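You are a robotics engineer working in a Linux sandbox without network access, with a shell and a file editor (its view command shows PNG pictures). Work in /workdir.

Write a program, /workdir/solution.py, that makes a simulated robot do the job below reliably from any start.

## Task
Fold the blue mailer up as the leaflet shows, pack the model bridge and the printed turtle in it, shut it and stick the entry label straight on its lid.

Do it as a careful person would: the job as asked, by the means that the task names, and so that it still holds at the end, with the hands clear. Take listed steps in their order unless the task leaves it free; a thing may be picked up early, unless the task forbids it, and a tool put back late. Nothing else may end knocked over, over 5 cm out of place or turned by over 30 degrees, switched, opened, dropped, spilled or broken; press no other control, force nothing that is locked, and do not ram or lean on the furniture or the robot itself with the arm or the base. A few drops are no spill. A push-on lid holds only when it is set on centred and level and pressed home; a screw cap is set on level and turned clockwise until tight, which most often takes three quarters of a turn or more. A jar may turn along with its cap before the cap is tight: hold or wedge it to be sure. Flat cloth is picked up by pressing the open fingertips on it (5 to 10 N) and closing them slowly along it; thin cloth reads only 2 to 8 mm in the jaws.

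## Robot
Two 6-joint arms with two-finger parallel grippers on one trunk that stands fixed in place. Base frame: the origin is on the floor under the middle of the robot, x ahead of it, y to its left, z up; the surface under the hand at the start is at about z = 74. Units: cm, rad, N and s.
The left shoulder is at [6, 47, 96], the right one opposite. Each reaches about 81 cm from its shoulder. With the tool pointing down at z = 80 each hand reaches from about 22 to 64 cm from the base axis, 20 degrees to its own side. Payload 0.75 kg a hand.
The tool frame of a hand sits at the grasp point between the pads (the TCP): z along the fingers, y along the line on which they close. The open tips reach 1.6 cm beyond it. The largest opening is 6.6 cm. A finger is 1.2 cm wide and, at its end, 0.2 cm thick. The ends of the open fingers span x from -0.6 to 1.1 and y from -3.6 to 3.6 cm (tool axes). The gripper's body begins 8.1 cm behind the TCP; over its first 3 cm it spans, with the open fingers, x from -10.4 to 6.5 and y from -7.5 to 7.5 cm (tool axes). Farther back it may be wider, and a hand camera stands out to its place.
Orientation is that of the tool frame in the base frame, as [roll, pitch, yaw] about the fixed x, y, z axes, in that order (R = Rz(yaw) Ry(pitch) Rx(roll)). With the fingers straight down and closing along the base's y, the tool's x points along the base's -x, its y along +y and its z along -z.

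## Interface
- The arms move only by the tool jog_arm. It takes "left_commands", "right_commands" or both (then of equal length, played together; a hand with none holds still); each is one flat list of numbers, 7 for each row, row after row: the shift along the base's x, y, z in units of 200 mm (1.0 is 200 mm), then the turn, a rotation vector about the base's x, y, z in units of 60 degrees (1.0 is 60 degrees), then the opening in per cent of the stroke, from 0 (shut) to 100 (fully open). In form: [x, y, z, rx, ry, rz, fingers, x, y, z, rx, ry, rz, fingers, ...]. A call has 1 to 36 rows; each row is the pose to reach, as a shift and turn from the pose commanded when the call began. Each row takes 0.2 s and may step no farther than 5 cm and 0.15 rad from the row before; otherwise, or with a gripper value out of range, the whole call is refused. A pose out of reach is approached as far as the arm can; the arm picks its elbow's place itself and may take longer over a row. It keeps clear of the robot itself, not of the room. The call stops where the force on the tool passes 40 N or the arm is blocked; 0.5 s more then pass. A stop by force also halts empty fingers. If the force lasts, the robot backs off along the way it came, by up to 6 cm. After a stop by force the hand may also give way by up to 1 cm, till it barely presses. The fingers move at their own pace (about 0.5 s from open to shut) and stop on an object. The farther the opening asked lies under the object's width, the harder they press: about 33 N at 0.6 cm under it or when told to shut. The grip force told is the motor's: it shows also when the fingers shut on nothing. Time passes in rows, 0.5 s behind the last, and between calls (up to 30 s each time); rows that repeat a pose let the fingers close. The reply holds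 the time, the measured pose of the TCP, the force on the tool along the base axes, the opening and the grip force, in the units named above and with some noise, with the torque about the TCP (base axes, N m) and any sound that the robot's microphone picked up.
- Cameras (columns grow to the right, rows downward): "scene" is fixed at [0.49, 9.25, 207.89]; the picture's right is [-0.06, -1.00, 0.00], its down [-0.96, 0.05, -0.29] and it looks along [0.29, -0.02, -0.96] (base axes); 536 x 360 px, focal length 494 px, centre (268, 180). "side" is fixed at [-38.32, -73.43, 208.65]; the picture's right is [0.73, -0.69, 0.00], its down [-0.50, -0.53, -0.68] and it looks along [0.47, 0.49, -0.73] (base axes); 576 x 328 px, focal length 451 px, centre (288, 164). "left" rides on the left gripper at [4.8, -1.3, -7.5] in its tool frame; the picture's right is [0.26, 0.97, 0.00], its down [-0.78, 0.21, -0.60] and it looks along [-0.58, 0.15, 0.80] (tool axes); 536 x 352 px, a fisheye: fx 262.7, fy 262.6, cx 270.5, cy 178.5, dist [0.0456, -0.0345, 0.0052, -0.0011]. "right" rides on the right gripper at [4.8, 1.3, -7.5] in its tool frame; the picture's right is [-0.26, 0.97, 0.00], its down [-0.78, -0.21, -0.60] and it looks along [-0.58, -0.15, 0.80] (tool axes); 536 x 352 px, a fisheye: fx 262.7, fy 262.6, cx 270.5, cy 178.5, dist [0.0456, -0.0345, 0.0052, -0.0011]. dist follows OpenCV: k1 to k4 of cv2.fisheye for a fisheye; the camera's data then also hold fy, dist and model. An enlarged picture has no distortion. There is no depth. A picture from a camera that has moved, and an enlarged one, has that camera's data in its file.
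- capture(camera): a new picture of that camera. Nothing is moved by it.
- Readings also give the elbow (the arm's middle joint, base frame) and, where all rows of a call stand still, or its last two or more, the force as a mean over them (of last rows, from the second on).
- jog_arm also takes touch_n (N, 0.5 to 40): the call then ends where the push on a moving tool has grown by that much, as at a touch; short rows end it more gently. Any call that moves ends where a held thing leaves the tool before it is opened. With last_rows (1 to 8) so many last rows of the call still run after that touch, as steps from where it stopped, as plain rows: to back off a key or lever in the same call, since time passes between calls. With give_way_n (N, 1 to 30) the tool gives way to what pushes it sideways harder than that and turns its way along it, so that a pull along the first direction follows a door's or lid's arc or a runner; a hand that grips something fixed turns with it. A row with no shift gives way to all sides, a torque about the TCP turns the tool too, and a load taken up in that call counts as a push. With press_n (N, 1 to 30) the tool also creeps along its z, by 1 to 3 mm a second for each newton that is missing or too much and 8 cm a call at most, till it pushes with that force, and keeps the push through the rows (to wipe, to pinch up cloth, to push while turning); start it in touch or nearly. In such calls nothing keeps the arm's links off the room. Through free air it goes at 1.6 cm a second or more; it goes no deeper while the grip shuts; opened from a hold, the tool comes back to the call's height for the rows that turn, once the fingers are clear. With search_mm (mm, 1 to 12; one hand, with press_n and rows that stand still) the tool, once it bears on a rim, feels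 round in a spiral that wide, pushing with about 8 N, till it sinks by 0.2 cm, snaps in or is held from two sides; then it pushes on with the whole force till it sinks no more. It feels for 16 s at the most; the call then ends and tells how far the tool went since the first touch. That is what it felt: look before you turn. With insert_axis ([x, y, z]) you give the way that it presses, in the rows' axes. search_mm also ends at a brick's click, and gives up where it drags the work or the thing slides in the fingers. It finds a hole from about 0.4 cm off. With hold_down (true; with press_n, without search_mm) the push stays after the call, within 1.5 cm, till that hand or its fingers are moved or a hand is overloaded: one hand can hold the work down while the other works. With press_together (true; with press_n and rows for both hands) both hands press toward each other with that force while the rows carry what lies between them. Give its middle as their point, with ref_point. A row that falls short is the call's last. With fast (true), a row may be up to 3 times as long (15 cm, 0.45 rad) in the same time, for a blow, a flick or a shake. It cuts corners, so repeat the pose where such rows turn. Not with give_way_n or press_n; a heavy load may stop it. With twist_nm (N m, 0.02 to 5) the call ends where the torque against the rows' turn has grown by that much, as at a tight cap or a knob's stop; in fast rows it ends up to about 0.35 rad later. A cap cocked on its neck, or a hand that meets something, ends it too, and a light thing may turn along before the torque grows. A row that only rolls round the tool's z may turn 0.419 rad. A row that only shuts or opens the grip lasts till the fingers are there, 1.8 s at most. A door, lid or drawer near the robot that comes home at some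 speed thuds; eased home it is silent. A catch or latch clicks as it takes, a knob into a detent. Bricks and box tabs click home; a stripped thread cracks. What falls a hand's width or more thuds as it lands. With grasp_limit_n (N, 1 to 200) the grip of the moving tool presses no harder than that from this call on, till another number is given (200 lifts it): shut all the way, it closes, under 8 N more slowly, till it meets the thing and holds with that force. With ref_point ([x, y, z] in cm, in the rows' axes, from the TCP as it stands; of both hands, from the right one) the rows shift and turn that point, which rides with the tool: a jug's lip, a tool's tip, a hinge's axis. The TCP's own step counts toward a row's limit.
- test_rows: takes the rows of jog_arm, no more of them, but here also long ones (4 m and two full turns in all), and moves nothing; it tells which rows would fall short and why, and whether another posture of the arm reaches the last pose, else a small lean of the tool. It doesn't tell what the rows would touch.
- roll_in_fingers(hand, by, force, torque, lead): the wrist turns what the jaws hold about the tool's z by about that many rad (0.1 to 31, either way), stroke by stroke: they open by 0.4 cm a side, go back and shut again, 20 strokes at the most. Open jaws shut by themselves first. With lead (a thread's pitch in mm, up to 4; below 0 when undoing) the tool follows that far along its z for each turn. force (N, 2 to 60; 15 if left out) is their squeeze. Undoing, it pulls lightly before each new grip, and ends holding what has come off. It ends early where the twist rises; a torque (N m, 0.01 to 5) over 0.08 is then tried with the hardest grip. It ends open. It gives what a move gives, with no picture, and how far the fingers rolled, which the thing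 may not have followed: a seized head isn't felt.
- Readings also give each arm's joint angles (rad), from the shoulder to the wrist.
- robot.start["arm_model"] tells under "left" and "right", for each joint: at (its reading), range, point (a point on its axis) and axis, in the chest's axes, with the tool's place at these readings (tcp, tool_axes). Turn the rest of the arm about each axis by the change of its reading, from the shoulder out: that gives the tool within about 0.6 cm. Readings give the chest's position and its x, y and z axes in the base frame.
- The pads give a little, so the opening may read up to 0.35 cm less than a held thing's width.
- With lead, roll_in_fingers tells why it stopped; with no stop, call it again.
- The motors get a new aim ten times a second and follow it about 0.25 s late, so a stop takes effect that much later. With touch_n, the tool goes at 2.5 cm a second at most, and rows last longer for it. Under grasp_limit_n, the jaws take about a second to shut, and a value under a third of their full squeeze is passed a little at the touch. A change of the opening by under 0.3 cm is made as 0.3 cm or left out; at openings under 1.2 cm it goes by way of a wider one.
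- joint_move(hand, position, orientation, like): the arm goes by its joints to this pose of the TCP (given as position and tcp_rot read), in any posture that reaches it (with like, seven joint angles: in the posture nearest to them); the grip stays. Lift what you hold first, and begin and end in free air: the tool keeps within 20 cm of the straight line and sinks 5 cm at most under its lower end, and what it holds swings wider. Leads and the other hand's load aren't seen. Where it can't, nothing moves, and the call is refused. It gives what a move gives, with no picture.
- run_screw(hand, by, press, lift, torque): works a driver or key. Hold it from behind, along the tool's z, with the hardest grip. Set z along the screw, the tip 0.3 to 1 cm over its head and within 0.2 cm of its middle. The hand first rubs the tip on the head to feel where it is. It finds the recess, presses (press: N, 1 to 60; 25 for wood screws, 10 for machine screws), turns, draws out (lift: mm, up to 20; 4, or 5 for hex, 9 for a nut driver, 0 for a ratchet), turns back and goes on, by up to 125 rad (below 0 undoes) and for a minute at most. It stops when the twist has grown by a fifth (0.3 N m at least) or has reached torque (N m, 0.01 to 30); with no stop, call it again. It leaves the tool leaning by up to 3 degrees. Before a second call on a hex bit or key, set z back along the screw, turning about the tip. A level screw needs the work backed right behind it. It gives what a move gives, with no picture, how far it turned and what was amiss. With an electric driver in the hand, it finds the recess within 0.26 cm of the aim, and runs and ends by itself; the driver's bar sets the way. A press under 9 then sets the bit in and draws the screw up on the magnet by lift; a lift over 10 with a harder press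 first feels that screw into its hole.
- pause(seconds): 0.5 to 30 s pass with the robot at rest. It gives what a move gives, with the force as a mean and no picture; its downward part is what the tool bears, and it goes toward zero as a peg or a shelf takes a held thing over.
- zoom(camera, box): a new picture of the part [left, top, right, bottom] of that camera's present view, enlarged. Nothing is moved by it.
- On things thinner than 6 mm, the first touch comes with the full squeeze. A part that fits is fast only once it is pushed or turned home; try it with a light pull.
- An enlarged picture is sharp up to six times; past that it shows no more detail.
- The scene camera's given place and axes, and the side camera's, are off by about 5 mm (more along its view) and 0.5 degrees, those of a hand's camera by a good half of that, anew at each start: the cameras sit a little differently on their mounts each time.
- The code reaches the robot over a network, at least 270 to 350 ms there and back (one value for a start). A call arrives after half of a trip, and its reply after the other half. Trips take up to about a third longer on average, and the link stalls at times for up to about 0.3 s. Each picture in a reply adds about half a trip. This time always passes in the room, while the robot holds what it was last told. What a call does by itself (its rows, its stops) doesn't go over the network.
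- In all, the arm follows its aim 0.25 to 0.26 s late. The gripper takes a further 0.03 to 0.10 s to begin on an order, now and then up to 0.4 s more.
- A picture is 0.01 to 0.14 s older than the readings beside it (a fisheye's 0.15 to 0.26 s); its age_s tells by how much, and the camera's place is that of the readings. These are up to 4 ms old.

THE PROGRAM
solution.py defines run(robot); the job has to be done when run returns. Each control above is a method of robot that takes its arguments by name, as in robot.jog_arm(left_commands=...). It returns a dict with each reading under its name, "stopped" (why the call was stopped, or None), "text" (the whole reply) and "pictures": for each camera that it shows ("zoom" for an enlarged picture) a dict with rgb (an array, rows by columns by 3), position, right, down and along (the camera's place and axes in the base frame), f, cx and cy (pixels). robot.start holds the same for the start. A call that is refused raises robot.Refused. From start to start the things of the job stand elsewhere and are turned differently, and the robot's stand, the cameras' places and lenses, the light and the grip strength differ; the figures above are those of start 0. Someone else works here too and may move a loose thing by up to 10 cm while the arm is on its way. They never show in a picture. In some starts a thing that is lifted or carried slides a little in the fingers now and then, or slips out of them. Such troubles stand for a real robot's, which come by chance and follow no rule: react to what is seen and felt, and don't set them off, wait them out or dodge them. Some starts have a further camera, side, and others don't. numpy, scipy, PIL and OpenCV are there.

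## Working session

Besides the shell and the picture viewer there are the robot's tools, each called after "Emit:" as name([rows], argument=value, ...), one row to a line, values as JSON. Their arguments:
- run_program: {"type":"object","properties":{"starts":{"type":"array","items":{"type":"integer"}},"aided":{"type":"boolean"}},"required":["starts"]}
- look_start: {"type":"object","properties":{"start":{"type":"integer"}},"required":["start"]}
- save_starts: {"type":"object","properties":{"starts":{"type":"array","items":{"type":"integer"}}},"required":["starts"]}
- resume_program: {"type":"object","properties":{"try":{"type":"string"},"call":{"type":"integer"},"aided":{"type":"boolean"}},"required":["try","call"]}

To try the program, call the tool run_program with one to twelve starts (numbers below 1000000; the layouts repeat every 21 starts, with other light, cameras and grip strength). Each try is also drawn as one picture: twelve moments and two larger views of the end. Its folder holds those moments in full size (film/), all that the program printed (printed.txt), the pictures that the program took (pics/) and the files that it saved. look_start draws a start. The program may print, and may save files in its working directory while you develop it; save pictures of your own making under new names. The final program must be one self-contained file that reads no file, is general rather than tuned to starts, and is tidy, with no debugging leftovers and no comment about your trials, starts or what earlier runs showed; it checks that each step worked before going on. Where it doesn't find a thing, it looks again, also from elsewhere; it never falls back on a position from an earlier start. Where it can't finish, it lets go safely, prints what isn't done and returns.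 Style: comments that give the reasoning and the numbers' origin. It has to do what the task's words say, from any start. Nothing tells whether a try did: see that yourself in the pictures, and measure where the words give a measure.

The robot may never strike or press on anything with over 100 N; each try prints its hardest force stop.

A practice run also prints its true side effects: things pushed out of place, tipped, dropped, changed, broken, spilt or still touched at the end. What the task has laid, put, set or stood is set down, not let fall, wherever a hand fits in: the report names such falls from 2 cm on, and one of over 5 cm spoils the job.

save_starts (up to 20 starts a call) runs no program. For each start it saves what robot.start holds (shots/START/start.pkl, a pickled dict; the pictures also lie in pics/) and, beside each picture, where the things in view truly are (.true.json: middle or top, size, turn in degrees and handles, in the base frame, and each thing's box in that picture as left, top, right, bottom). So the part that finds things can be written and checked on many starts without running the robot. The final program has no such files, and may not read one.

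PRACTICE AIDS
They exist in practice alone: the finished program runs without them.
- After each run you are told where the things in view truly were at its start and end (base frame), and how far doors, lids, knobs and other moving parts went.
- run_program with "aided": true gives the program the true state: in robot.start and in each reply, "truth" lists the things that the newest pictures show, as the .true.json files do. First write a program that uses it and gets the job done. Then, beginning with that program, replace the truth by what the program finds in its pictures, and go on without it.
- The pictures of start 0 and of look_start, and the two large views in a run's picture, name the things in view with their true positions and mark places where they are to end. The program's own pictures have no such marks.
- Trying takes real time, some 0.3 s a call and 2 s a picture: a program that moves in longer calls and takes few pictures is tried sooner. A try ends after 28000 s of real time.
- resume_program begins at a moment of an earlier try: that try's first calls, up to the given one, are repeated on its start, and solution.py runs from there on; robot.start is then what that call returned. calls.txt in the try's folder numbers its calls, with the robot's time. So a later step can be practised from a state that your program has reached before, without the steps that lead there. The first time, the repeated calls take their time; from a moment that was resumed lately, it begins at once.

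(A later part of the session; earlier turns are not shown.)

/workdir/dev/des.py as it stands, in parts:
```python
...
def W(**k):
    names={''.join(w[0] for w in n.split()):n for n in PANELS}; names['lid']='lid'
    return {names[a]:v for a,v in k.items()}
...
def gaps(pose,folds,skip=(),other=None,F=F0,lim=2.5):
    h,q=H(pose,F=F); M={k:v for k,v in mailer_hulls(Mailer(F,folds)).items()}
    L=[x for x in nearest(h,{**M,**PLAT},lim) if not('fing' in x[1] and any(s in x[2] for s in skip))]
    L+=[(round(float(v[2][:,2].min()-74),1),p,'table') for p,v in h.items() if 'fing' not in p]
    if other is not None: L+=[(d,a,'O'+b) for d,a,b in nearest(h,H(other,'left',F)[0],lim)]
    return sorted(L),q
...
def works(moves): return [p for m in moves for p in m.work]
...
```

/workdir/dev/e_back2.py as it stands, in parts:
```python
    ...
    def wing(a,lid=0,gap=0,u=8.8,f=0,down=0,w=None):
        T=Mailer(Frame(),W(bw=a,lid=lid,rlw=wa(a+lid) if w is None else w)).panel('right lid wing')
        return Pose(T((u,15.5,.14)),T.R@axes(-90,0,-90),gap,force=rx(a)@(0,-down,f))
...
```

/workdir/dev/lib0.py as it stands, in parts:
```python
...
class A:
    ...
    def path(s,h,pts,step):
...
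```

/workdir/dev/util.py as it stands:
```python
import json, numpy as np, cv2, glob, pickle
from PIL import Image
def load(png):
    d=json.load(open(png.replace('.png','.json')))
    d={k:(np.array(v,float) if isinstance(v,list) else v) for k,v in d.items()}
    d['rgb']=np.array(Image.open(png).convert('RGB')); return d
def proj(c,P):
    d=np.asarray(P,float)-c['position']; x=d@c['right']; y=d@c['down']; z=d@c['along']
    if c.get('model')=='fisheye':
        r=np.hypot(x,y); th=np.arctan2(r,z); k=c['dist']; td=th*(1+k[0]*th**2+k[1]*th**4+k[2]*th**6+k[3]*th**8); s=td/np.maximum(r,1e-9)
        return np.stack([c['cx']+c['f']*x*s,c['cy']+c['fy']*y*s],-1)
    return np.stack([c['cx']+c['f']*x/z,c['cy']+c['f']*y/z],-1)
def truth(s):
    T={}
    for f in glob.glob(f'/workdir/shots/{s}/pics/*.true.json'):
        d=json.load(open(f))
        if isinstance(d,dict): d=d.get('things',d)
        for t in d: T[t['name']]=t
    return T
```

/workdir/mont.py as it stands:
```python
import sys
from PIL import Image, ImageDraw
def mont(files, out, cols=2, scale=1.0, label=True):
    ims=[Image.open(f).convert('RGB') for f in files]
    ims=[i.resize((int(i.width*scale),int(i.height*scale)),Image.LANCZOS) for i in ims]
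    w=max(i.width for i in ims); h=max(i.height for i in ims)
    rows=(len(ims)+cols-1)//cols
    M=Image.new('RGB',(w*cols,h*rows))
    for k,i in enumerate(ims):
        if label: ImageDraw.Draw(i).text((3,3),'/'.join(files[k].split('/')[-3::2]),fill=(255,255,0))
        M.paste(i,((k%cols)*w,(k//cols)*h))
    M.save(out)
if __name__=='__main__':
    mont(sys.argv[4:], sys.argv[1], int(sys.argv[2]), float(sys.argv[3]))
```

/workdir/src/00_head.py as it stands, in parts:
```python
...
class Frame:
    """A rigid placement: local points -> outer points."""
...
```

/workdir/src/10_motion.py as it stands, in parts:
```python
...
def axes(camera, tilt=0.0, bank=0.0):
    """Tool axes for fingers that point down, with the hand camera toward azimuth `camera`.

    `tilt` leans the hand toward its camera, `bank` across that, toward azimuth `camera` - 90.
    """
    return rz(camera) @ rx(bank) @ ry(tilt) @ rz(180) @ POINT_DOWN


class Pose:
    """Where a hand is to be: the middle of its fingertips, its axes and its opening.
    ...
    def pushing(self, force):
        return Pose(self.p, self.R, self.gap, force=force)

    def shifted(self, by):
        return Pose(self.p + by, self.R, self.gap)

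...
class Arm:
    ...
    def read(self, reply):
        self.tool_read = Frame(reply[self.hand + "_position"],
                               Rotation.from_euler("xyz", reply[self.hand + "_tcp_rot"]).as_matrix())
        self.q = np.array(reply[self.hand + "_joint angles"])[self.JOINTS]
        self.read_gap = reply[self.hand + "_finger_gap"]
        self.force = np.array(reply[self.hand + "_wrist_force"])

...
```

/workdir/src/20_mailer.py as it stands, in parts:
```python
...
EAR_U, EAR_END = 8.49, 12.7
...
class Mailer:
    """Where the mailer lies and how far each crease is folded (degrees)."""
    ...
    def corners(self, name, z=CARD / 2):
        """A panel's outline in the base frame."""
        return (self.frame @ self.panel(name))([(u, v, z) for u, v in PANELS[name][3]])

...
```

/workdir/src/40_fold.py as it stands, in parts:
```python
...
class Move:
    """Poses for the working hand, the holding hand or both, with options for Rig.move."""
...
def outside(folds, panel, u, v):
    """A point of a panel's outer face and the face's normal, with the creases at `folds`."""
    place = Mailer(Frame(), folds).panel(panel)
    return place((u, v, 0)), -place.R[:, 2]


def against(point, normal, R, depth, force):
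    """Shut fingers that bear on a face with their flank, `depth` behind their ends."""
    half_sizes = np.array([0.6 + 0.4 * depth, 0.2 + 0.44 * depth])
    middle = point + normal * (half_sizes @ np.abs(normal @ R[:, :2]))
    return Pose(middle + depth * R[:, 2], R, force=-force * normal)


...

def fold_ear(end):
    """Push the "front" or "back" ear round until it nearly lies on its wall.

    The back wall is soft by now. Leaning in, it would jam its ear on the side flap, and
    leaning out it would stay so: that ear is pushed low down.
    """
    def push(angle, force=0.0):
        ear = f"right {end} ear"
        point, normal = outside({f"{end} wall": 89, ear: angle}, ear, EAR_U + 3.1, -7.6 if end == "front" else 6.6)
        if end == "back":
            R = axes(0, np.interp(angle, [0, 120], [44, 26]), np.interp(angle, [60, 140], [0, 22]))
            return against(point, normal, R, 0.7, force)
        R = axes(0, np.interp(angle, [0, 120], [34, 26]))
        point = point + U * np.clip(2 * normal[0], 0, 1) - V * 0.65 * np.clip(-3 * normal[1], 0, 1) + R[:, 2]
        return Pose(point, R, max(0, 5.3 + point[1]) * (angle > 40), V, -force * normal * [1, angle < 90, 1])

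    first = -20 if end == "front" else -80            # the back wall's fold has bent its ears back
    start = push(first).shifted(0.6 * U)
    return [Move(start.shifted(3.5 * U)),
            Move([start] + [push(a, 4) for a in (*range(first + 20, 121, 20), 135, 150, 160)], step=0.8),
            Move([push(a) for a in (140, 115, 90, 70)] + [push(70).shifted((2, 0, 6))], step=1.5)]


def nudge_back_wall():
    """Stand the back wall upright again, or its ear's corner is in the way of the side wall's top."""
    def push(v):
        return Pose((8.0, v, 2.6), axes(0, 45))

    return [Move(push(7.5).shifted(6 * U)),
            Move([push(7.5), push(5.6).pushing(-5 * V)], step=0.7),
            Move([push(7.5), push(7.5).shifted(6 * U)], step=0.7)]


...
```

```bash
cd /workdir; cat dev/dev.py dev/e.py mk.sh last.sh; cat dev/clear.py dev/des.py dev/dry.py
```

```text
import pickle, base64, zlib, time
from PIL import Image
np.set_printoptions(suppress=True,precision=2,linewidth=200)
def _proj(c,P):
    d=np.asarray(P,float)-c['position']; x=d@c['right']; y=d@c['down']; z=d@c['along']
    return np.stack([c['cx']+c['f']*x/z,c['cy']+c['f']*y/z],-1)
LOG=open('log.txt','w',buffering=1)
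def log(*a): print(*a,file=LOG)
class Dev:
    def __init__(s,rig):
        s.rig=rig; s.r=rig.robot; s.n=0; s.T={}; s.cams=dict(s.r.start.get('pictures',{}))
        for c in('scene','side'):
            if c not in s.cams:
                try: s.cams[c]=s.r.capture(camera=c)['pictures'][c]
                except Exception: pass
    def truth(s,tag='',cams=('scene',)):
        seen={}
        for c in cams:
            for t in s.r.capture(camera=c).get('truth',[]): s.T[t['name']]=t; seen[t['name']]=t
        if 'blue mailer' not in s.T: return
        m=s.T['blue mailer']
        log('  T',tag,m['centre'],m['yaw'],'tilt',m['tilt'],' '.join(''.join(w[0] for w in n.split()[2:])+'=%.0f'%t['now'] for n,t in sorted(seen.items()) if 'now' in t and abs(t['now'])>.5))
        return Frame([*m['centre'][:2],74],rz(m['yaw']))
    def ang(s,n): return s.T['blue mailer '+n]['now']
    def go(s,F,quiet=False,left=None,right=None,**kw):
        P={h:p for h,p in(('left',left),('right',right)) if p is not None}
        ok=s.rig.move(P,F,**kw)
        if s.rig.heard.strip(): log('  !!',s.rig.heard); s.rig.heard=''
        if not quiet: log(' | '.join('%s %s err %s F %s g%.1f'%(h[0],np.round(F.inv()(s.rig[h].target.p),1),F.R.T@(s.rig[h].pose.p-s.rig[h].target.p),np.round(F.R.T@s.rig[h].force).astype(int),s.rig[h].read_gap) for h in P))
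    def look(s,P,size=30,cams=('side',)):
        for cn in cams:
            if cn in HANDS: im=s.r.capture(camera=cn)['pictures'][cn]['rgb']
            elif cn not in s.cams: continue
            else:
                c=s.cams[cn]; u,v=_proj(c,P); hw=size/2*c['f']/((P-c['position'])@c['along'])
                im=s.r.zoom(camera=cn,box=[int(u-hw),int(v-hw*.67),int(u+hw),int(v+hw*.67)])['pictures']['zoom']['rgb']
            Image.fromarray(im).save('v%02d_%s.png'%(s.n,cn)); s.n+=1


class Counter:
    def __init__(s,robot,n=0): s._r=robot; s.n=n
    def __getattr__(s,k):
        f=getattr(s._r,k)
        if k in('start','Refused') or not callable(f): return f
        def g(**kw):
            s.n+=1; return f(**kw)
        return g
class _P(pickle.Pickler):
    def persistent_id(s,o):
        if isinstance(o,Counter): return 'robot'
        if isinstance(o,type) and globals().get(o.__name__) is o and o.__module__==Counter.__module__: return o.__name__
def mark(name,robot,obj):
    with open('state_%s.pkl'%name,'wb') as f: f.write(b'%d\n'%robot.n); _P(f).dump(obj)
    log('== mark',name,robot.n)
def restore(robot):
    import io
    f=io.BytesIO(zlib.decompress(base64.b64decode(RESUME))); robot.n=int(f.readline())
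    u=pickle.Unpickler(f); u.persistent_load=lambda k: robot if k=='robot' else globals()[k]
    return u.load()

OFFS={19:([0.13,-0.41,0.42,0.52,-0.65,-3.08],[1.08,-0.47,0.73,-1.9,-1.93,-0.78]),10:([0.35,-0.58,0.94,0.65,-2.26,-1.62],[1.45,-1.21,1.58,-1.25,-3.9,2.96]),12:([0.24,-0.38,0.49,-0.49,-0.65,-0.35],[0.31,-0.37,0.78,-0.42,-1.57,-2.01])}
def tipzoom(d,h,finger=0,hw=45):
    rig=d.rig; robot=d.r
    c=robot.capture(camera=h)['pictures'][h]
    dd=rig[h].tool_read(TIP+np.array([0,finger*rig[h].gap/2,0]))-c['position']; x,y,z=dd@c['right'],dd@c['down'],dd@c['along']; u,v=c['cx']+c['f']*x/z,c['cy']+c['f']*y/z
    Image.fromarray(robot.zoom(camera=h,box=[int(u-hw),int(v-hw*.66),int(u+hw),int(v+hw*.66)])['pictures']['zoom']['rgb']).save('v%02d.png'%d.n); d.n+=1
def lean(inward,back,side):
    """closing axis along `inward` (azimuth), fingers leaning `back` toward inward and `side` to the left of it"""
    return rz(inward)@ry(-back)@rx(side)@POINT_DOWN
DRY=globals().get('DRY',False); SHOTS=[]
def show(rig,F,folds,pic=False,lim=.3):
    """dry run only: list hand-card contacts for the assumed folds"""
    if not DRY: return
    M=mailer_hulls(Mailer(F,folds)); H={h:arm_hulls(rig[h],rig[h].goal,rig[h].gap) for h in HANDS}
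    print('  show',list(folds.values())[:3],*[(h[0],nearest(H[h],M,lim)) for h in HANDS])
    if pic: SHOTS.append(draw(F,[(M,(60,100,230)),(H['left'],(230,60,60)),(H['right'],(40,180,60))],px=260))
def aim(azimuth, tilt, roll=0.0): return rz(azimuth) @ ry(-tilt) @ POINT_DOWN @ rz(roll)
def mir(P): return P.mirrored() if isinstance(P,Pose) else [p.mirrored() for p in P]
def W(**k):
    names={''.join(w[0] for w in n.split()):n for n in PANELS}; names['lid']='lid'
    return {names[a]:v for a,v in k.items()}
def far(d,F,tag='',at=(0,12,8),quiet=False):
    """truth for lid parts: zoom on them"""
    c=d.cams['scene']; u,v=_proj(c,F(at)); seen={}
    for t in d.r.zoom(camera='scene',box=[int(u-45),int(v-30),int(u+45),int(v+30)]).get('truth',[]): d.T[t['name']]=t; seen[t['name']]=t
    m=d.T['blue mailer']
    if not quiet: log('  Z',tag,m['centre'],m['yaw'],m['tilt'],' '.join(''.join(w[0] for w in n.split()[2:])+'=%.0f'%t['now'] for n,t in sorted(seen.items()) if 'now' in t and abs(t['now'])>1.5))

def watch(job):
    """log every move; look by truth"""
    d=Dev(job.rig); d.at=(0,0,3); d.every=(); d.i=0; d.job=job
    def see(tag='',ats=None):
        F=job.mailer.frame
        for at in ats or [d.at]: far(d,F,tag,at=at,quiet=bool(ats))
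        if DRY: return
        m=d.T['blue mailer']; job.mailer=Mailer(Frame([*m['centre'][:2],74],rz(m['yaw'])),{**job.mailer.folds,**{n[12:]:t['now'] for n,t in d.T.items() if 'now' in t}})
        if ats: log('  S',tag,m['centre'],m['yaw'],m['tilt'],' '.join(''.join(w[0] for w in n.split())+'=%.0f'%a for n,a in sorted(job.mailer.folds.items()) if abs(a)>1.5))
    d.see=see; d.all=lambda tag='': see(tag,[(0,14,10),(10,0,3),(-10,0,3)])
    old=Rig.move
    def move(s,paths,frame=None,**k):
        ok=old(s,paths,frame,**k)
        if s.heard.strip(): log('  !!',d.i+1,s.heard[:200]); s.heard=''
        if frame is not None:
            d.i+=1
            if d.i in d.every:
                F=frame
                log(' | '.join('%s %s err %s F %s g%.1f'%(h[0],np.round(F.inv()(s[h].target.p),1),np.round(F.R.T@(s[h].pose.p-s[h].target.p),1),np.round(F.R.T@s[h].force).astype(int),s[h].read_gap) for h in paths)); far(d,F,d.i,at=d.at)
        return ok
    Rig.move=move
    def do(name,worker,moves,at=(0,0,3),every=(),**after):
        d.at,d.every,d.i=at,every,0; job.perform(worker,moves); d.all(name)
        if DRY: job.mailer=job.mailer.folded(W(**after))
        mark(name,job.robot,job)
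    d.do=do
    return d
def run(robot):
    robot=Counter(robot); job=restore(robot)
    if isinstance(job,Rig):
        rig=job; job=Bench.__new__(Bench); job.robot=robot; job.rig=rig; job.things={'feeder':block((58,72),(-28,-14),(74,81.6))}; job.table_edge=29; job.mailer=Mailer(Frame((36.7,1.5,74),rz(-88)),W(llw=24))
    d=watch(job); d.all(); A=lambda n: job.mailer.folds[n]
    names='wing back front grip fe be nudge lift rise roll'.split(); todo=names[names.index(FROM)+1:]
    if 'back' in todo: d.do('back','left',raise_back_wall(),(-3,4,3),(8,),bw=88,lid=-50,fw=16,lbe=-48,rbe=-48)
    if 'front' in todo:
        G=Frame((41,0,74),rz(-90)); job.drag({'left':(-17,0),'right':(17,0)},G); d.all('dragged')
        if DRY: job.mailer.frame=G
        d.do('front','left',raise_front_wall(),(0,-2,3),(2,),fw=70)
        if A('front wall')<55: return
    if 'grip' in todo: d.do('grip','right',grip_front_wall(),fw=90)
    if 'fe' in todo: d.do('fe','right',fold_ear('front'),(8,0,3),(1,),rfe=90)
    if 'be' in todo: d.do('be','right',fold_ear('back'),(8,0,3),(1,),rbe=90)
    if min(A('right back ear'),A('right front ear'))<70: return
    if 'nudge' in todo: d.do('nudge','right',nudge_back_wall(),(8,0,3),(1,))
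    if 'lift' in todo: d.do('lift','right',lift_side(),(11,0,3),(2,),riw=22)
    if A('right inner wall')+A('right wall top')<12: return
    if 'rise' in todo: d.do('rise','right',raise_side(),(11,0,3),(1,),row=48)
    d.do('roll','right',roll_side(),(11,0,3),(2,3,4),row=90,rwt=90,riw=90)
    d.look(job.mailer.frame((8,0,2)),24,('right',))
#!/usr/bin/env python3
import sys,glob,zlib,base64,os
os.chdir('/workdir')
exp=sys.argv[1] if len(sys.argv)>1 else 'dev/e.py'
s=''.join(open(f).read() for f in sorted(glob.glob('src/*.py')))
if exp!='final':
    res=name=None
    if len(sys.argv)>2:
        run,name=sys.argv[2].split(':'); d=sorted(glob.glob('runs/%s*'%run))[-1]; b=open('%s/state_%s.pkl'%(d,name),'rb').read()
        res=base64.b64encode(zlib.compress(b)).decode(); print('resume',d,'call',int(b.split(b'\n')[0]))
    s+=open('dev/dev.py').read()+'RESUME=%r\nFROM=%r\n'%(res,name)+open(exp).read()
compile(s,'solution.py','exec'); open('solution.py','w').write(s)
#!/bin/bash
# last.sh cols scale : log + montage of the v*.png of the newest run
D=$(ls -d /workdir/runs/* | tail -1); echo $D; cat $D/log.txt
rm -f /tmp/a.png; F=$(find $D -maxdepth 1 -name 'v*.png' | sort); [ -n "$F" ] && python3 /workdir/mont.py /tmp/a.png ${1:-3} ${2:-1} $F
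# design-time clearance checks / drawing (exec'd after src)
from scipy.spatial import ConvexHull
import itertools
def _box(x,y,z): return np.array(list(itertools.product(x,y,z)),float)
def hand_parts(hand,gap):
    P={}
    for s in(1,-1):
        y=s*gap/2
        P['fing%+d'%s]=np.r_[_box((-.35,.85),(y,y+.2*s),(1.62,)),_box((-3.05,3.05),(y,y+2.9*s),(-4.5,))]
        P['carr%+d'%s]=_box((-3.05,3.05),(y,y+2.9*s),(-4.5,-7.5))
    P['rail']=_box((-3.3,2.8),(-7.5,7.5),(-10.3,-7.7)); P['dummy']=_box((-11.6,-3),(-2.3,2.3),(-13.8,-9.2))
    y=1.3*SIDE[hand]; P['cam']=_box((3,6.5),(y-2,y+2),(-10.5,-6.8)); P['wrist']=_box((-3.5,3.5),(-3.5,3.5),(-23,-10))
    return P
def hull(V):
    h=ConvexHull(V); E={tuple(sorted((s[i],s[j]))) for s in h.simplices for i,j in((0,1),(1,2),(0,2))}
    return np.unique(h.equations.round(6),axis=0),np.concatenate([np.linspace(V[a],V[b],int(np.linalg.norm(V[a]-V[b])/.25)+2) for a,b in E]),V
def dist(A,B):
    c=np.linalg.norm(A[2].mean(0)-B[2].mean(0))-sum(np.linalg.norm(X[2]-X[2].mean(0),axis=1).max() for X in(A,B))
    if c>3: return c
    return min((X[1]@Y[0][:,:3].T+Y[0][:,3]).max(1).min() for X,Y in((A,B),(B,A)))
def arm_hulls(arm,q,gap):
    T=arm.forward(q+arm.offsets); H={k:hull(T(v)) for k,v in hand_parts(arm.hand,gap).items()}
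    e,w,_=arm.links(q+arm.offsets); a=unit(w-e); b=unit(np.cross(a,UP)); c=np.cross(a,b)
    H['fore']=hull(np.array([p+3.2*(i*b+j*c) for p in(e,w) for i in(1,-1) for j in(1,-1)]))
    return H
def mailer_hulls(M): return {n:hull(np.r_[M.corners(n,0),M.corners(n,CARD)]) for n in PANELS}
def nearest(A,B,lim=1.):
    return sorted((round(float(d),1),a,b) for a in A for b in B for d in[dist(A[a],B[b])] if d<lim)
def draw(F,groups,centre=(0,0,6),half=22,px=330):
    ims=[]
    for R in(np.array([[1,0,0],[0,-1,0],[0,0,1.]]),np.array([[1,0,0],[0,0,-1],[0,-1,0.]]),np.array([[0,1,0],[0,0,-1],[1,0,0.]])):
        im=np.full((px,px,3),255,np.uint8); L=[]
        for H,col in groups:
            for h in H.values(): P=(F.inv()(h[2])-centre)@R.T; L.append((P[:,2].mean(),P,col))
        for _,P,col in sorted(L,key=lambda a:a[0]):
            c=cv2.convexHull(((P[:,:2]/half+1)*px/2*8).astype(np.int32)); o=im.copy(); cv2.fillPoly(o,[c],col,cv2.LINE_AA,3); im=cv2.addWeighted(im,.6,o,.4,0); cv2.polylines(im,[c],True,tuple(int(x*.5) for x in col),1,cv2.LINE_AA,3)
        ims.append(im)
    return np.hstack(ims)
# design sandbox: from des import *
import glob,pickle,itertools
for f in sorted(glob.glob('/workdir/src/*.py'))+['/workdir/dev/clear.py']: exec(compile(open(f).read(),f,'exec'))
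np.set_printoptions(suppress=True,precision=2,linewidth=200)
S=pickle.load(open('/workdir/shots/12/start.pkl','rb')); ARM={h:Arm(h,S) for h in HANDS}
F0=Frame((41.5,0,74),rz(-90))
PLAT={'platform':hull(_box((-20,18.2),(-70,70),(60,80.5)))}
def W(**k):
    names={''.join(w[0] for w in n.split()):n for n in PANELS}; names['lid']='lid'
    return {names[a]:v for a,v in k.items()}
def H(pose,hand='right',F=F0):
    p=(pose if hand=='right' else pose.mirrored()).placed(F); q=ARM[hand].angles_for(p); return arm_hulls(ARM[hand],q,p.gap),q
def gaps(pose,folds,skip=(),other=None,F=F0,lim=2.5):
    h,q=H(pose,F=F); M={k:v for k,v in mailer_hulls(Mailer(F,folds)).items()}
    L=[x for x in nearest(h,{**M,**PLAT},lim) if not('fing' in x[1] and any(s in x[2] for s in skip))]
    L+=[(round(float(v[2][:,2].min()-74),1),p,'table') for p,v in h.items() if 'fing' not in p]
    if other is not None: L+=[(d,a,'O'+b) for d,a,b in nearest(h,H(other,'left',F)[0],lim)]
    return sorted(L),q
def pic(items,out='/tmp/a.png',F=F0,px=260):
    from PIL import Image
    I=[draw(F,[(mailer_hulls(Mailer(F,f)),(60,100,230)),(H(r,F=F)[0],(40,180,60))]+([(H(l,'left',F)[0],(230,60,60))] if l else []),px=px) for r,l,f in items]
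    I+=[I[0]*0]*(len(I)%2); Image.fromarray(np.vstack([np.hstack(I[i:i+2]) for i in range(0,len(I),2)])).save(out)
def search(fn,grid,top=6):
    out=[]
    for g in itertools.product(*grid):
        try: r=[gaps(*a) for a in fn(*g)]
        except OutOfReach: continue
        out.append((min(x[0][0] for x in r),g,round(min(x[1][4] for x in r),2),round(max(abs(x[1][5]) for x in r),2)))
    for o in sorted(out,reverse=True)[:top]: print(*o)
def hh(work,hold):
    """gap between a right worker pose and a (mirrored) holder pose"""
    h=hold.mirrored(); return hand_shape('left',round(h.gap)).gap(hand_shape('right',round(work.gap)),h.tool.inv()@work.tool)
def works(moves): return [p for m in moves for p in m.work]
PL=Shape([PLATFORM])
def okay(poses,hand,F):
    try: return all(clearance(ARM[hand],ARM[hand].angles_for((p if hand=='right' else p.mirrored()).placed(F)),p.gap,PL)>.8 for p in poses)
    except OutOfReach: return False
def region(work,hold,yaw=-90,xs=range(46,27,-3),ys=range(15,-16,-3)):
    return [''.join('#' if okay(hold,'left',F) and okay(work,'right',F) else '.' for y in ys for F in [Frame((x,y,74),rz(yaw))]) for x in xs]
def regions(**k):
    R={n:region(*v) for n,v in k.items()}; print('   '+' '.join(n.ljust(11) for n in R))
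    for i,x in enumerate(range(46,27,-3)): print(x,*[r[i] for r in R.values()])
# dry.py START [x y yaw]: run solution.py with a perfect robot; report reach faults, hand-hand and hand-table clearances
import sys,pickle,runpy,os,numpy as np
sys.path.insert(0,'/workdir/dev')
import util
os.makedirs('/tmp/dry',exist_ok=True); os.chdir('/tmp/dry')
st=int(sys.argv[1]); G={'__name__':'sol','DRY':True}; exec(compile(open('/workdir/solution.py').read(),'/workdir/solution.py','exec'),G); exec(open('/workdir/dev/clear.py').read(),G)
S=pickle.load(open(f'/workdir/shots/{st}/start.pkl','rb')); T=list(util.truth(st).values())
if len(sys.argv)>2:
    m=[t for t in T if t['name']=='blue mailer'][0]; m['centre'][:2]=map(float,sys.argv[2:4]); m['yaw']=float(sys.argv[4])
class R:
    start=S
    class Refused(Exception): pass
    def __getattr__(s,k): return lambda **kw: {**S,'truth':T,'pictures':{**S['pictures'],'zoom':S['pictures']['scene']}}
def take(self,reply):
    for a in self.arms.values(): a.q=a.goal.copy(); a.read_gap=a.gap
G['Rig'].take=take
_plan=G['Arm'].plan; _move=G['Rig'].move; rows={}; total=[0]
def plan(self,*a,**k):
    r=_plan(self,*a,**k); rows[self.hand]=r; return r
PLAT={'platform':G['hull'](G['_box']((-20,18.2),(-70,70),(60,80.5)))}
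def move(self,*a,**k):
    rows.clear(); r=_move(self,*a,**k); n=max(map(len,rows.values())); bad={}; total[0]+=n*.2+.9
    for i in sorted({*range(0,n,2),n-1}):
        H={h:G['arm_hulls'](arm,*((lambda x:(x[2],x[1]))(rows[h][min(i,len(rows[h])-1)]) if h in rows else (arm.goal,arm.gap))) for h,arm in self.arms.items()}
        L=G['nearest'](H['left'],H['right'],1.2)+[(round(float(v[2][:,2].min()-74),1),h+' '+p,'table') for h in H for p,v in H[h].items() if 'fing' not in p and v[2][:,2].min()<75.2]+[x for h in H for x in G['nearest'](H[h],PLAT,1.5)]
        for d,a_,b in L: bad[a_,b]=min(bad.get((a_,b),(9,0)),(d,i))
    if bad:
        f=sys._getframe(1)
        while f.f_code.co_name!='run' and f.f_back: f=f.f_back
        print('line',f.f_lineno,open('/workdir/solution.py').read().split('\n')[f.f_lineno-1].strip()[:32],'|',', '.join('%s/%s %.1f@%d/%d'%(*k_,*v,n) for k_,v in sorted(bad.items(),key=lambda x:x[1])[:3]))
    return r
G['Arm'].plan=plan; G['Rig'].move=move
try: G['run'](R()); print('dry ok %.0f s'%total[0])
except Exception as e:
    import traceback; print(''.join(traceback.format_tb(e.__traceback__)[1:3])[:700],repr(e)); sys.exit(1)
finally:
    if G.get('SHOTS'):
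        from PIL import Image
        I=G['SHOTS']; I+=[I[0]*0]*(len(I)%2); Image.fromarray(np.vstack([np.hstack(I[i:i+2]) for i in range(0,len(I),2)])).save('/tmp/a.png')
```

```bash
cd /workdir; ls pics runs | head -80; ./last.sh; ls runs/049*
```

```text
pics:

runs:
002_start0
003_start0
004_start19
005_start19
006_start19
007_start10
007_start12
007_start19
008_start19
009_start19
010_start19
011_start19
012_start12
013_start12
014_start12
015_start12
016_start12
017_start12
018_start12
019_start12
020_start12
021_start12
022_start12
023_start12
024_start12
025_start12
026_start12
027_start12
028_start12
029_start12
030_start12
031_start12
032_start12
033_start12
034_start12
035_start12
036_start12
037_start12
038_start12
039_start12
040_start12
041_start12
042_start12
043_start12
044_start12
045_start12
046_start12
047_start12
048_start12
049_start12
/workdir/runs/049_start12
  S  [36.7, 1.5, 74.2] -88.0 0 llw=24
l [-8.9  0.5  4.8] err [-0.1  0.9  1.2] F [-3 -1 27] g0.4
  Z 8 [36.5, 1.5, 74.1] -88.0 0 bw=160 fw=14 lbe=-76 llw=16 l=-105 rbe=-72 rlw=13
  S back [36.5, 1.6, 74.1] -87.0 0 bw=84 fw=14 lbe=-40 llw=24 l=-47 rbe=-37 rlw=13
== mark back 70
  S dragged [40.4, 0.1, 74.2] -89.0 0 bw=84 fw=14 lbe=-40 llw=24 l=-47 rbe=-37 rlw=13
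l [-3.  -0.4  3.8] err [ 0.3 -0.8  0.4] F [ -9 -14  15] g3.1
  Z 2 [40.5, 0.1, 74.1] -89.0 0 bw=79 fw=118 lbe=-40 llw=24 l=-49 rbe=-37 rfe=-14
  S front [40.5, 0.1, 74.1] -89.0 0 bw=79 fw=63 lbe=-40 llw=24 l=-49 rbe=-37
== mark front 86
  S grip [40.4, -0.1, 74.1] -90.0 0 bw=78 fw=89 lbe=-38 llw=24 l=-49 rbe=-37
== mark grip 92
r [ 5.9 -4.4  2.2] err [0.  0.2 0.1] F [ 5 -3  3] g1.8
  Z 1 [40.5, 0.0, 74.1] -89.0 0 bw=78 fw=90 lbe=-38 rbe=-37 rfe=164
  S fe [40.5, 0.0, 74.1] -89.0 0 bw=78 fw=90 lbe=-38 llw=24 l=-49 rbe=-37 rfe=86
== mark fe 99
r [5.5 3.2 1.5] err [0.3 0.7 0.1] F [ 4 -4  2] g0.0
  Z 1 [40.7, 0.2, 74.1] -88.0 0 bw=81 fw=89 l=-50 rbe=-38 rfe=86
  S be [40.6, 0.1, 74.1] -88.0 0 bw=80 fw=89 lbe=-38 llw=24 l=-50 rbe=-38 rfe=72
== mark be 106
calls.txt
film
film.png
log.txt
pics
printed.txt
solution.py
state_back.pkl
state_be.pkl
state_fe.pkl
state_front.pkl
state_grip.pkl
```

View /workdir/start0/pics/000_side.png

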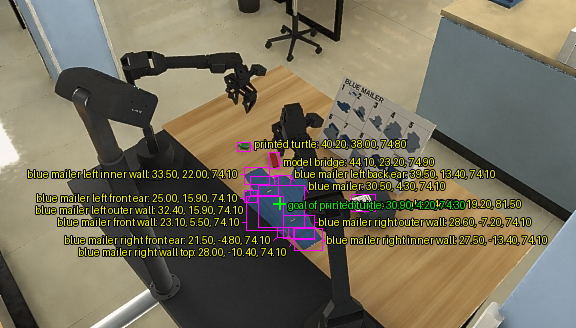

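```bash
cd /workdir
cat > /tmp/t.py <<'E'
import sys; sys.path.insert(0,'/workdir/dev')
from des import *
f=W(bw=78,fw=90,lbe=-38,llw=24,lid=-49,rbe=-37,rfe=86,rlw=13)
M=Mailer(Frame(),f); print(M.corners('right back ear'))
for p in works(fold_ear('back')): print(p.p, gaps(p,f)[0][:3])
E
python3 /tmp/t.py
```

```text
[[ 8.49  4.72  0.48]
 [11.85  7.2  -0.04]
 [11.85  7.94  3.43]
 [ 9.94  6.84  5.2 ]
 [ 8.49  5.78  5.47]]
[11.81  7.88  1.53] [(-0.3, 'fing+1', 'right back ear'), (-0.0, 'fing-1', 'right back ear'), (1.1, 'carr+1', 'right lid wing')]
[8.31 7.88 1.53] [(-1.2, 'carr-1', 'right lid wing'), (-0.9, 'fing+1', 'right back ear'), (-0.7, 'fing+1', 'right lid wing')]
[8.74 7.84 1.53] [(-1.1, 'carr-1', 'right lid wing'), (-0.8, 'fing+1', 'right back ear'), (-0.5, 'fing+1', 'right lid wing')]
[9.78 7.39 1.54] [(-0.7, 'fing-1', 'right back ear'), (-0.5, 'fing+1', 'right back ear'), (-0.4, 'carr-1', 'right lid wing')]
[10.64  6.52  1.55] [(-0.3, 'fing-1', 'right back ear'), (-0.1, 'fing+1', 'right back ear'), (0.2, 'carr-1', 'right lid wing')]
[11.1   5.34  1.57] [(0.6, 'carr-1', 'right lid wing'), (0.7, 'fing-1', 'right back ear'), (0.7, 'fing-1', 'right lid wing')]
[11.24  4.43  1.57] [(0.7, 'fing+1', 'right outer wall'), (0.7, 'fing-1', 'right outer wall'), (0.8, 'carr-1', 'right lid wing')]
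[11.07  3.44  1.56] [(0.9, 'fing+1', 'right outer wall'), (0.9, 'fing-1', 'right outer wall'), (1.3, 'carr-1', 'right lid wing')]
[10.52  2.51  1.55] [(0.9, 'fing+1', 'right outer wall'), (0.9, 'fing-1', 'right outer wall'), (1.2, 'rail', 'right lid wing')]
[9.61 1.86 1.55] [(0.8, 'fing+1', 'right front ear'), (0.9, 'fing+1', 'right outer wall'), (0.9, 'fing-1', 'right outer wall')]
[8.57 1.58 1.54] [(0.1, 'fing+1', 'right front ear'), (0.8, 'fing-1', 'floor'), (0.9, 'fing+1', 'floor')]
[7.51 1.67 1.54] [(-0.3, 'fing+1', 'right front ear'), (0.8, 'carr+1', 'right front ear'), (0.9, 'fing+1', 'floor')]
[6.65 2.05 1.55] [(-0.4, 'fing+1', 'right front ear'), (0.3, 'carr+1', 'right front ear'), (0.9, 'fing+1', 'floor')]
[5.9  2.67 1.55] [(-0.2, 'fing+1', 'right front ear'), (0.3, 'carr+1', 'right front ear'), (0.9, 'fing+1', 'floor')]
[5.51 3.19 1.54] [(0.1, 'fing+1', 'right front ear'), (0.4, 'carr+1', 'right front ear'), (0.9, 'fing+1', 'floor')]
[6.38 2.24 1.55] [(-0.4, 'fing+1', 'right front ear'), (0.2, 'carr+1', 'right front ear'), (0.9, 'fing+1', 'floor')]
[7.78 1.61 1.54] [(-0.2, 'fing+1', 'right front ear'), (0.9, 'fing+1', 'floor'), (0.9, 'fing+1', 'right outer wall')]
[9.03 1.67 1.55] [(0.5, 'fing+1', 'right front ear'), (0.9, 'fing+1', 'floor'), (0.9, 'fing+1', 'right outer wall')]
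[10.12  2.15  1.55] [(0.9, 'fing+1', 'right outer wall'), (0.9, 'fing-1', 'right outer wall'), (1.2, 'fing+1', 'right front ear')]
[12.12  2.15  7.55] [(10.9, 'cam', 'table'), (10.9, 'carr+1', 'table'), (11.1, 'carr-1', 'table')]
```

```bash
cd /workdir; python3 - <<'E'
s=open('src/40_fold.py').read()
a=s.index('def fold_ear(end):'); b=s.index('def nudge_back_wall')
s=s[:a]+'''def fold_front_ear():
    """Push the front ear round until it nearly lies on its wall, with the other finger behind that."""
    def push(angle, force=0.0):
        point, normal = outside({"front wall": 90, "right front ear": angle}, "right front ear", EAR_U + 3.1, -7.6)
        R = axes(0, np.interp(angle, [0, 120], [34, 26]))
        point = point + U * np.clip(2 * normal[0], 0, 1) - V * 0.65 * np.clip(-3 * normal[1], 0, 1) + R[:, 2]
        return Pose(point, R, max(0, 5.3 + point[1]) * (angle > 40), V, -force * normal * [1, angle < 90, 1])

    start = push(-20).shifted(0.6 * U)
    return [Move(start.shifted(3.5 * U)),
            Move([start] + [push(a, 4) for a in (*range(0, 121, 20), 135, 150, 160)], step=0.8),
            Move([push(a) for a in (140, 115, 90, 70)] + [push(70).shifted((2, 0, 6))], step=1.5)]


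def fold_back_ear():
    """Push the back ear round, low down, so that its soft wall leans little.

    The wall's fold has bent this ear back by 40 degrees, under the lid's wing.
    """
    def push(angle, force=0.0):
        point, normal = outside({"back wall": 84, "right back ear": angle}, "right back ear", EAR_U + 3.1, 6.6)
        R = axes(0, np.interp(angle, [0, 120], [44, 24]), np.interp(angle, [110, 160], [0, 16]))
        return against(point, normal, R, 0.7, force)

    behind = Pose((11.0, 9.8, 1.5), push(0).R)
    return [Move(behind.shifted(4.5 * U)),
            Move([behind] + [push(a, 4) for a in (*range(0, 121, 20), 135, 150, 162)], step=0.8),
            Move([push(a) for a in (140, 115, 90, 70)] + [push(70).shifted((4, 0, 2))], step=1.5)]


'''+s[b:]
open('src/40_fold.py','w').write(s)
s=open('dev/e.py').read().replace("fold_ear('front')","fold_front_ear()").replace("fold_ear('back')","fold_back_ear()")
open('dev/e.py','w').write(s)
E
sed -i "s/fold_ear('back')/fold_back_ear()+nudge_back_wall()/" /tmp/t.py; python3 /tmp/t.py | cut -c1-150; ./mk.sh dev/e.py 049:fe; python3 dev/dry.py 12 40.5 0 -89
```

```text
[[ 8.49  4.72  0.48]
 [11.85  7.2  -0.04]
 [11.85  7.94  3.43]
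 [ 9.94  6.84  5.2 ]
 [ 8.49  5.78  5.47]]
[15.5  9.8  1.5] [(3.2, 'cam', 'table'), (3.9, 'carr+1', 'table'), (3.9, 'carr-1', 'table')]
[11.   9.8  1.5] [(0.4, 'carr+1', 'right lid wing'), (0.4, 'fing+1', 'right lid wing'), (0.5, 'fing+1', 'right back ear')]
[11.1   5.56  1.5 ] [(0.6, 'carr-1', 'right lid wing'), (0.6, 'fing-1', 'right back ear'), (0.6, 'fing-1', 'right lid wing')]
[11.25  4.64  1.57] [(0.7, 'carr-1', 'right lid wing'), (0.8, 'fing+1', 'right outer wall'), (0.8, 'fing-1', 'right outer wall')]
[11.1   3.65  1.65] [(1.0, 'fing+1', 'right outer wall'), (1.0, 'fing-1', 'right outer wall'), (1.1, 'carr-1', 'right lid wing')]
[10.56  2.71  1.72] [(1.1, 'fing+1', 'right outer wall'), (1.1, 'fing-1', 'right outer wall'), (1.2, 'rail', 'right lid wing')]
[9.64 1.99 1.78] [(1.1, 'rail', 'right lid wing'), (1.2, 'fing+1', 'right front ear'), (1.2, 'fing+1', 'right outer wall')]
[8.61 1.65 1.79] [(0.8, 'fing+1', 'right front ear'), (0.8, 'rail', 'right lid wing'), (1.2, 'fing+1', 'floor')]
[7.57 1.69 1.78] [(0.6, 'fing+1', 'right front ear'), (0.9, 'rail', 'right lid wing'), (1.2, 'fing+1', 'floor')]
[6.72 2.06 1.75] [(0.5, 'fing+1', 'right front ear'), (1.2, 'fing+1', 'floor'), (1.2, 'fing-1', 'floor')]
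[5.95 2.71 1.7 ] [(0.5, 'fing+1', 'right front ear'), (1.0, 'carr+1', 'right front ear'), (1.1, 'fing+1', 'floor')]
[5.48 3.41 1.64] [(0.7, 'fing+1', 'right front ear'), (0.8, 'fing-1', 'right back ear'), (0.9, 'carr+1', 'right front ear')]
[6.45 2.25 1.73] [(0.5, 'fing+1', 'right front ear'), (1.2, 'carr+1', 'right front ear'), (1.2, 'fing+1', 'floor')]
[7.84 1.63 1.78] [(0.6, 'fing+1', 'right front ear'), (0.8, 'rail', 'right lid wing'), (1.2, 'fing+1', 'floor')]
[9.06 1.77 1.79] [(0.9, 'fing+1', 'right front ear'), (0.9, 'rail', 'right lid wing'), (1.2, 'fing+1', 'floor')]
[10.14  2.31  1.76] [(1.1, 'fing+1', 'right outer wall'), (1.1, 'fing-1', 'right outer wall'), (1.1, 'rail', 'right lid wing')]
[14.14  2.31  3.76] [(7.4, 'carr+1', 'table'), (7.4, 'carr-1', 'table'), (7.5, 'cam', 'table')]
[14.   7.5  2.6] [(1.2, 'fing+1', 'right back ear'), (1.2, 'fing-1', 'right back ear'), (2.2, 'fing-1', 'right lid wing')]
[8.  7.5 2.6] [(-1.4, 'carr-1', 'right lid wing'), (-0.8, 'fing+1', 'right back ear'), (-0.8, 'fing+1', 'right lid wing')]
[8.  5.6 2.6] [(-1.0, 'fing-1', 'right lid wing'), (-0.7, 'fing-1', 'right back ear'), (-0.4, 'carr-1', 'right lid wing')]
[8.  7.5 2.6] [(-1.4, 'carr-1', 'right lid wing'), (-0.8, 'fing+1', 'right back ear'), (-0.8, 'fing+1', 'right lid wing')]
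[14.   7.5  2.6] [(1.2, 'fing+1', 'right back ear'), (1.2, 'fing-1', 'right back ear'), (2.2, 'fing-1', 'right lid wing')]
resume runs/049_start12 call 99
line 950 if 'be' in todo: d.do('be','righ | dummy/dummy 1.1@29/30
line 950 if 'be' in todo: d.do('be','righ | dummy/dummy 1.1@0/10
dry ok 64 s
```

```bash
cd /workdir; python3 - <<'E'
s=open('src/40_fold.py').read()
s=s.replace("return Pose((8.0, v, 2.6), axes(0, 45))","return Pose((7.6, v, 3.6), axes(-10, 62))")
s=s.replace("push(5.6).pushing(-5 * V)","push(5.0).pushing(-5 * V)").replace("push(7.5)","push(7.0)")
open('src/40_fold.py','w').write(s)
E
sed -i "s/fold_back_ear()+//; s/rbe=-37/rbe=87/" /tmp/t.py; python3 /tmp/t.py | cut -c1-150 | tail -5; ./mk.sh dev/e.py 049:fe; python3 dev/dry.py 12 40.5 0 -89
```

```text
[13.6  7.   3.6] [(2.0, 'cam', 'table'), (2.3, 'cam', 'right inner wall'), (4.0, 'carr+1', 'table')]
[7.6 7.  3.6] [(-0.9, 'fing-1', 'right lid wing'), (-0.2, 'carr-1', 'right lid wing'), (-0.2, 'fing+1', 'right lid wing')]
[7.6 5.  3.6] [(-0.3, 'fing+1', 'right back ear'), (-0.1, 'fing-1', 'back wall'), (-0.1, 'fing-1', 'right back ear')]
[7.6 7.  3.6] [(-0.9, 'fing-1', 'right lid wing'), (-0.2, 'carr-1', 'right lid wing'), (-0.2, 'fing+1', 'right lid wing')]
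[13.6  7.   3.6] [(2.0, 'cam', 'table'), (2.3, 'cam', 'right inner wall'), (4.0, 'carr+1', 'table')]
resume runs/049_start12 call 99
line 950 if 'be' in todo: d.do('be','righ | dummy/dummy 1.1@29/30
line 950 if 'be' in todo: d.do('be','righ | dummy/dummy 1.1@0/10
dry ok 66 s
```

```bash
cd /workdir; python3 - <<'E'
s=open('src/40_fold.py').read()
s=s.replace("return Pose((7.6, v, 3.6), axes(-10, 62))","return Pose((7.7, v, 2.8), axes(0, 58))").replace("push(7.0)","push(6.8)")
open('src/40_fold.py','w').write(s)
E
python3 /tmp/t.py | cut -c1-150 | tail -5; ./mk.sh dev/e.py 049:fe; python3 dev/dry.py 12 40.5 0 -89
```

```text
[13.7  6.8  2.8] [(2.0, 'cam', 'table'), (2.0, 'fing+1', 'right outer wall'), (2.0, 'fing-1', 'right outer wall')]
[7.7 6.8 2.8] [(-0.8, 'carr-1', 'right lid wing'), (-0.7, 'fing-1', 'right lid wing'), (-0.1, 'fing+1', 'right lid wing')]
[7.7 5.  2.8] [(-0.4, 'fing-1', 'back wall'), (-0.3, 'fing-1', 'right back ear'), (-0.3, 'fing-1', 'right lid wing')]
[7.7 6.8 2.8] [(-0.8, 'carr-1', 'right lid wing'), (-0.7, 'fing-1', 'right lid wing'), (-0.1, 'fing+1', 'right lid wing')]
[13.7  6.8  2.8] [(2.0, 'cam', 'table'), (2.0, 'fing+1', 'right outer wall'), (2.0, 'fing-1', 'right outer wall')]
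resume runs/049_start12 call 99
line 950 if 'be' in todo: d.do('be','righ | dummy/dummy 1.1@29/30
line 950 if 'be' in todo: d.do('be','righ | dummy/dummy 1.1@0/10
dry ok 65 s
```

Emit:
resume_program(try="049_start12", call=99, aided=true)

```text
start 12: the program ran to its end; ended at 287 s after 47 calls; force stops 0; side effects: cp box front is still touched; picture: runs/050_start12/film.png
truly, at the start (base frame, cm): blue mailer middle [38.9, 7.0, 74.1], turned -106.0 degrees; model bridge middle [53.2, 34.7, 74.9], turned 105.0 degrees; blue mailer inside top [39.3, 6.9, 74.3], turned -106.0 degrees; printed turtle middle [43.7, 44.1, 74.8], turned 39.0 degrees; entry label middle [61.0, -20.6, 81.5], turned -99.0 degrees; blue mailer left inner wall middle [43.9, 24.3, 74.1], turned to -0.0 degrees (shut 90.0, open 0.0); blue mailer left wall top middle [43.1, 21.3, 74.1], turned to -0.0 degrees (shut 90.0, open 0.0); blue mailer left front ear middle [34.8, 19.1, 74.1], turned to -0.0 degrees (shut 90.0, open 0.0); blue mailer right front ear middle [28.9, -1.0, 74.1], turned to -0.0 degrees (shut 90.0, open 0.0); blue mailer left outer wall middle [42.2, 18.2, 74.1], turned to -0.0 degrees (shut 90.0, open 0.0); blue mailer right outer wall middle [35.6, -4.2, 74.1], turned to -0.0 degrees (shut 90.0, open 0.0); blue mailer right wall top middle [34.7, -7.3, 74.1], turned to -0.0 degrees (shut 90.0, open 0.0); blue mailer right inner wall middle [33.9, -10.3, 74.1], turned to -0.0 degrees (shut 90.0, open 0.0); blue mailer front wall middle [31.7, 9.1, 74.1], turned to 0.0 degrees (shut 90.0, open 0.0); blue mailer right back ear middle [43.0, -5.1, 74.1], turned to 0.0 degrees (shut 90.0, open 0.0); blue mailer left back ear middle [48.9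, 15.0, 74.1], turned to 0.0 degrees (shut 90.0, open 0.0)
truly, at the end (base frame, cm): blue mailer middle [40.3, 0.4, 74.1], turned -89.0 degrees; model bridge middle [53.2, 34.7, 74.9], turned 105.0 degrees; blue mailer inside top [40.7, 0.4, 74.3], turned -89.0 degrees; printed turtle middle [43.7, 44.1, 74.8], turned 39.0 degrees; entry label middle [60.5, -20.6, 81.5], turned -108.0 degrees; blue mailer front wall middle [35.6, 0.3, 77.0], turned to 88.6 degrees (shut 90.0, open 0.0); blue mailer right inner wall middle [40.5, -9.4, 80.3], turned to 63.6 degrees (shut 90.0, open 0.0); blue mailer left front ear middle [35.4, 10.8, 76.8], turned to 0.2 degrees (shut 90.0, open 0.0); blue mailer right wall top middle [40.5, -12.0, 79.0], turned to 42.5 degrees (shut 90.0, open 0.0); blue mailer right back ear middle [43.7, -8.2, 77.2], turned to 85.6 degrees (shut 90.0, open 0.0); blue mailer right front ear middle [37.7, -8.3, 76.9], turned to 85.5 degrees (shut 90.0, open 0.0); blue mailer right outer wall middle [40.5, -10.2, 76.4], turned to 51.4 degrees (shut 90.0, open 0.0); blue mailer left outer wall middle [40.1, 12.1, 74.2], turned to 0.7 degrees (shut 90.0, open 0.0); blue mailer right lid wing middle [50.2, -9.2, 81.8], turned to 1.3 degrees (shut 90.0, open 0.0); blue mailer back wall middle [45.5, 0.5, 77.0], turned to 78.7 degrees (shut 90.0, open 0.0); blue mailer left wall top middle [40.1, 15.3, 74.2], turned to -0.1 degrees (shut 90.0, open 0.0)
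truly, parts that move: blue mailer left inner wall turns from 90 (shut) to 0 (open) degrees: -0 at the start, -0 to 0.1 on the way, 0.1 at the end; blue mailer left wall top turns from 90 (shut) to 0 (open) degrees: -0 at the start, -0.1 to -0 on the way, -0.1 at the end; blue mailer left front ear turns from 90 (shut) to 0 (open) degrees: -0 at the start, -0 to 0.2 on the way, 0.2 at the end; blue mailer right front ear turns from 90 (shut) to 0 (open) degrees: -0 at the start, -9.2 to 162.7 on the way, 85.5 at the end; blue mailer left outer wall turns from 90 (shut) to 0 (open) degrees: -0 at the start, -0 to 2.1 on the way, 0.7 at the end; blue mailer right outer wall turns from 90 (shut) to 0 (open) degrees: -0 at the start, -0 to 90.4 on the way, 51.4 at the end; blue mailer right wall top turns from 90 (shut) to 0 (open) degrees: -0 at the start, -0.1 to 77.4 on the way, 42.5 at the end; blue mailer right inner wall turns from 90 (shut) to 0 (open) degrees: -0 at the start, -0 to 111.1 on the way, 63.6 at the end
```

```bash
cd /workdir; ./last.sh 2 1
```

```text
/workdir/runs/050_start12
  S  [40.5, 0.2, 74.1] -89.0 0 bw=79 fw=90 lbe=-39 llw=24 l=-49 rbe=-38 rfe=86
r [5.5 3.4 1.6] err [ 0.3  0.6 -0. ] F [ 3 -5  3] g0.0
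  Z 1 [40.5, 0.2, 74.2] -89.0 0 bw=78 fw=90 l=-52 rbe=166 rfe=86
  S be [40.5, 0.2, 74.1] -89.0 0 bw=79 fw=90 lbe=-39 llw=24 l=-52 rbe=88 rfe=86
== mark be 111
r [7.7 5.  2.8] err [ 0.5  0.3 -0.3] F [-2 10 -6] g0.0
  Z 1 [40.5, 0.2, 74.2] -89.0 0 bw=86 fw=90 l=-52 rbe=88 rfe=86 rlw=-2
  S nudge [40.6, 0.3, 74.2] -88.0 0 bw=79 fw=89 lbe=-39 llw=24 l=-52 rbe=88 rfe=86
== mark nudge 118
r [17.8 -2.6  4. ] err [-0.5 -0.1  0.4] F [10  2  3] g3.7 | l [-3.  -4.7  1.8] err [ 0.1 -0.1  0.1] F [-2  4  3] g0.2
  Z 2 [40.4, 0.4, 74.2] -88.0 0 bw=79 fw=89 lbe=-38 rbe=88 rfe=86 riw=34 rwt=11
  S lift [40.4, 0.5, 74.1] -88.0 0 bw=79 fw=89 lbe=-38 llw=24 l=-52 rbe=88 rfe=86 riw=14
== mark lift 126
r [ 4.6 -0.  10.4] err [-0.  -0.2 -0.1] F [ 8 -5  1] g3.5
  Z 1 [40.5, 0.5, 74.1] -88.0 0 bw=79 fw=89 l=-52 rbe=90 rfe=90 riw=28 row=90 rwt=11
  S rise [40.5, 0.5, 74.1] -88.0 0 bw=79 fw=89 lbe=-38 llw=24 l=-52 rbe=88 rfe=86 riw=14 row=46
== mark rise 133
r [ 8.4 -0.   2.2] err [-0.3  0.3  0.6] F [ 6 -5  7] g1.5
  Z 2 [40.5, 0.6, 74.1] -88.0 0 bw=79 fw=89 lbe=-38 rbe=90 rfe=89 riw=92 row=89 rwt=77
r [8.5 0.  2.8] err [-0.   0.1  0.1] F [-7  6 -5] g0.8
  Z 3 [40.4, 0.5, 74.1] -88.0 0 bw=79 fw=88 lbe=-38 rbe=90 rfe=90 riw=111 row=90 rwt=69
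r [8.5 0.  2.8] err [ 0.  -0.   0.1] F [-5  4  8] g0.8
  Z 4 [40.3, 0.4, 74.1] -89.0 0 bw=79 fw=88 lbe=-38 rbe=90 rfe=90 riw=111 row=90 rwt=69
  S roll [40.3, 0.4, 74.1] -89.0 0 bw=79 fw=89 lbe=-38 llw=24 l=-52 rbe=86 rfe=86 riw=64 row=51 rwt=42
== mark roll 145
```

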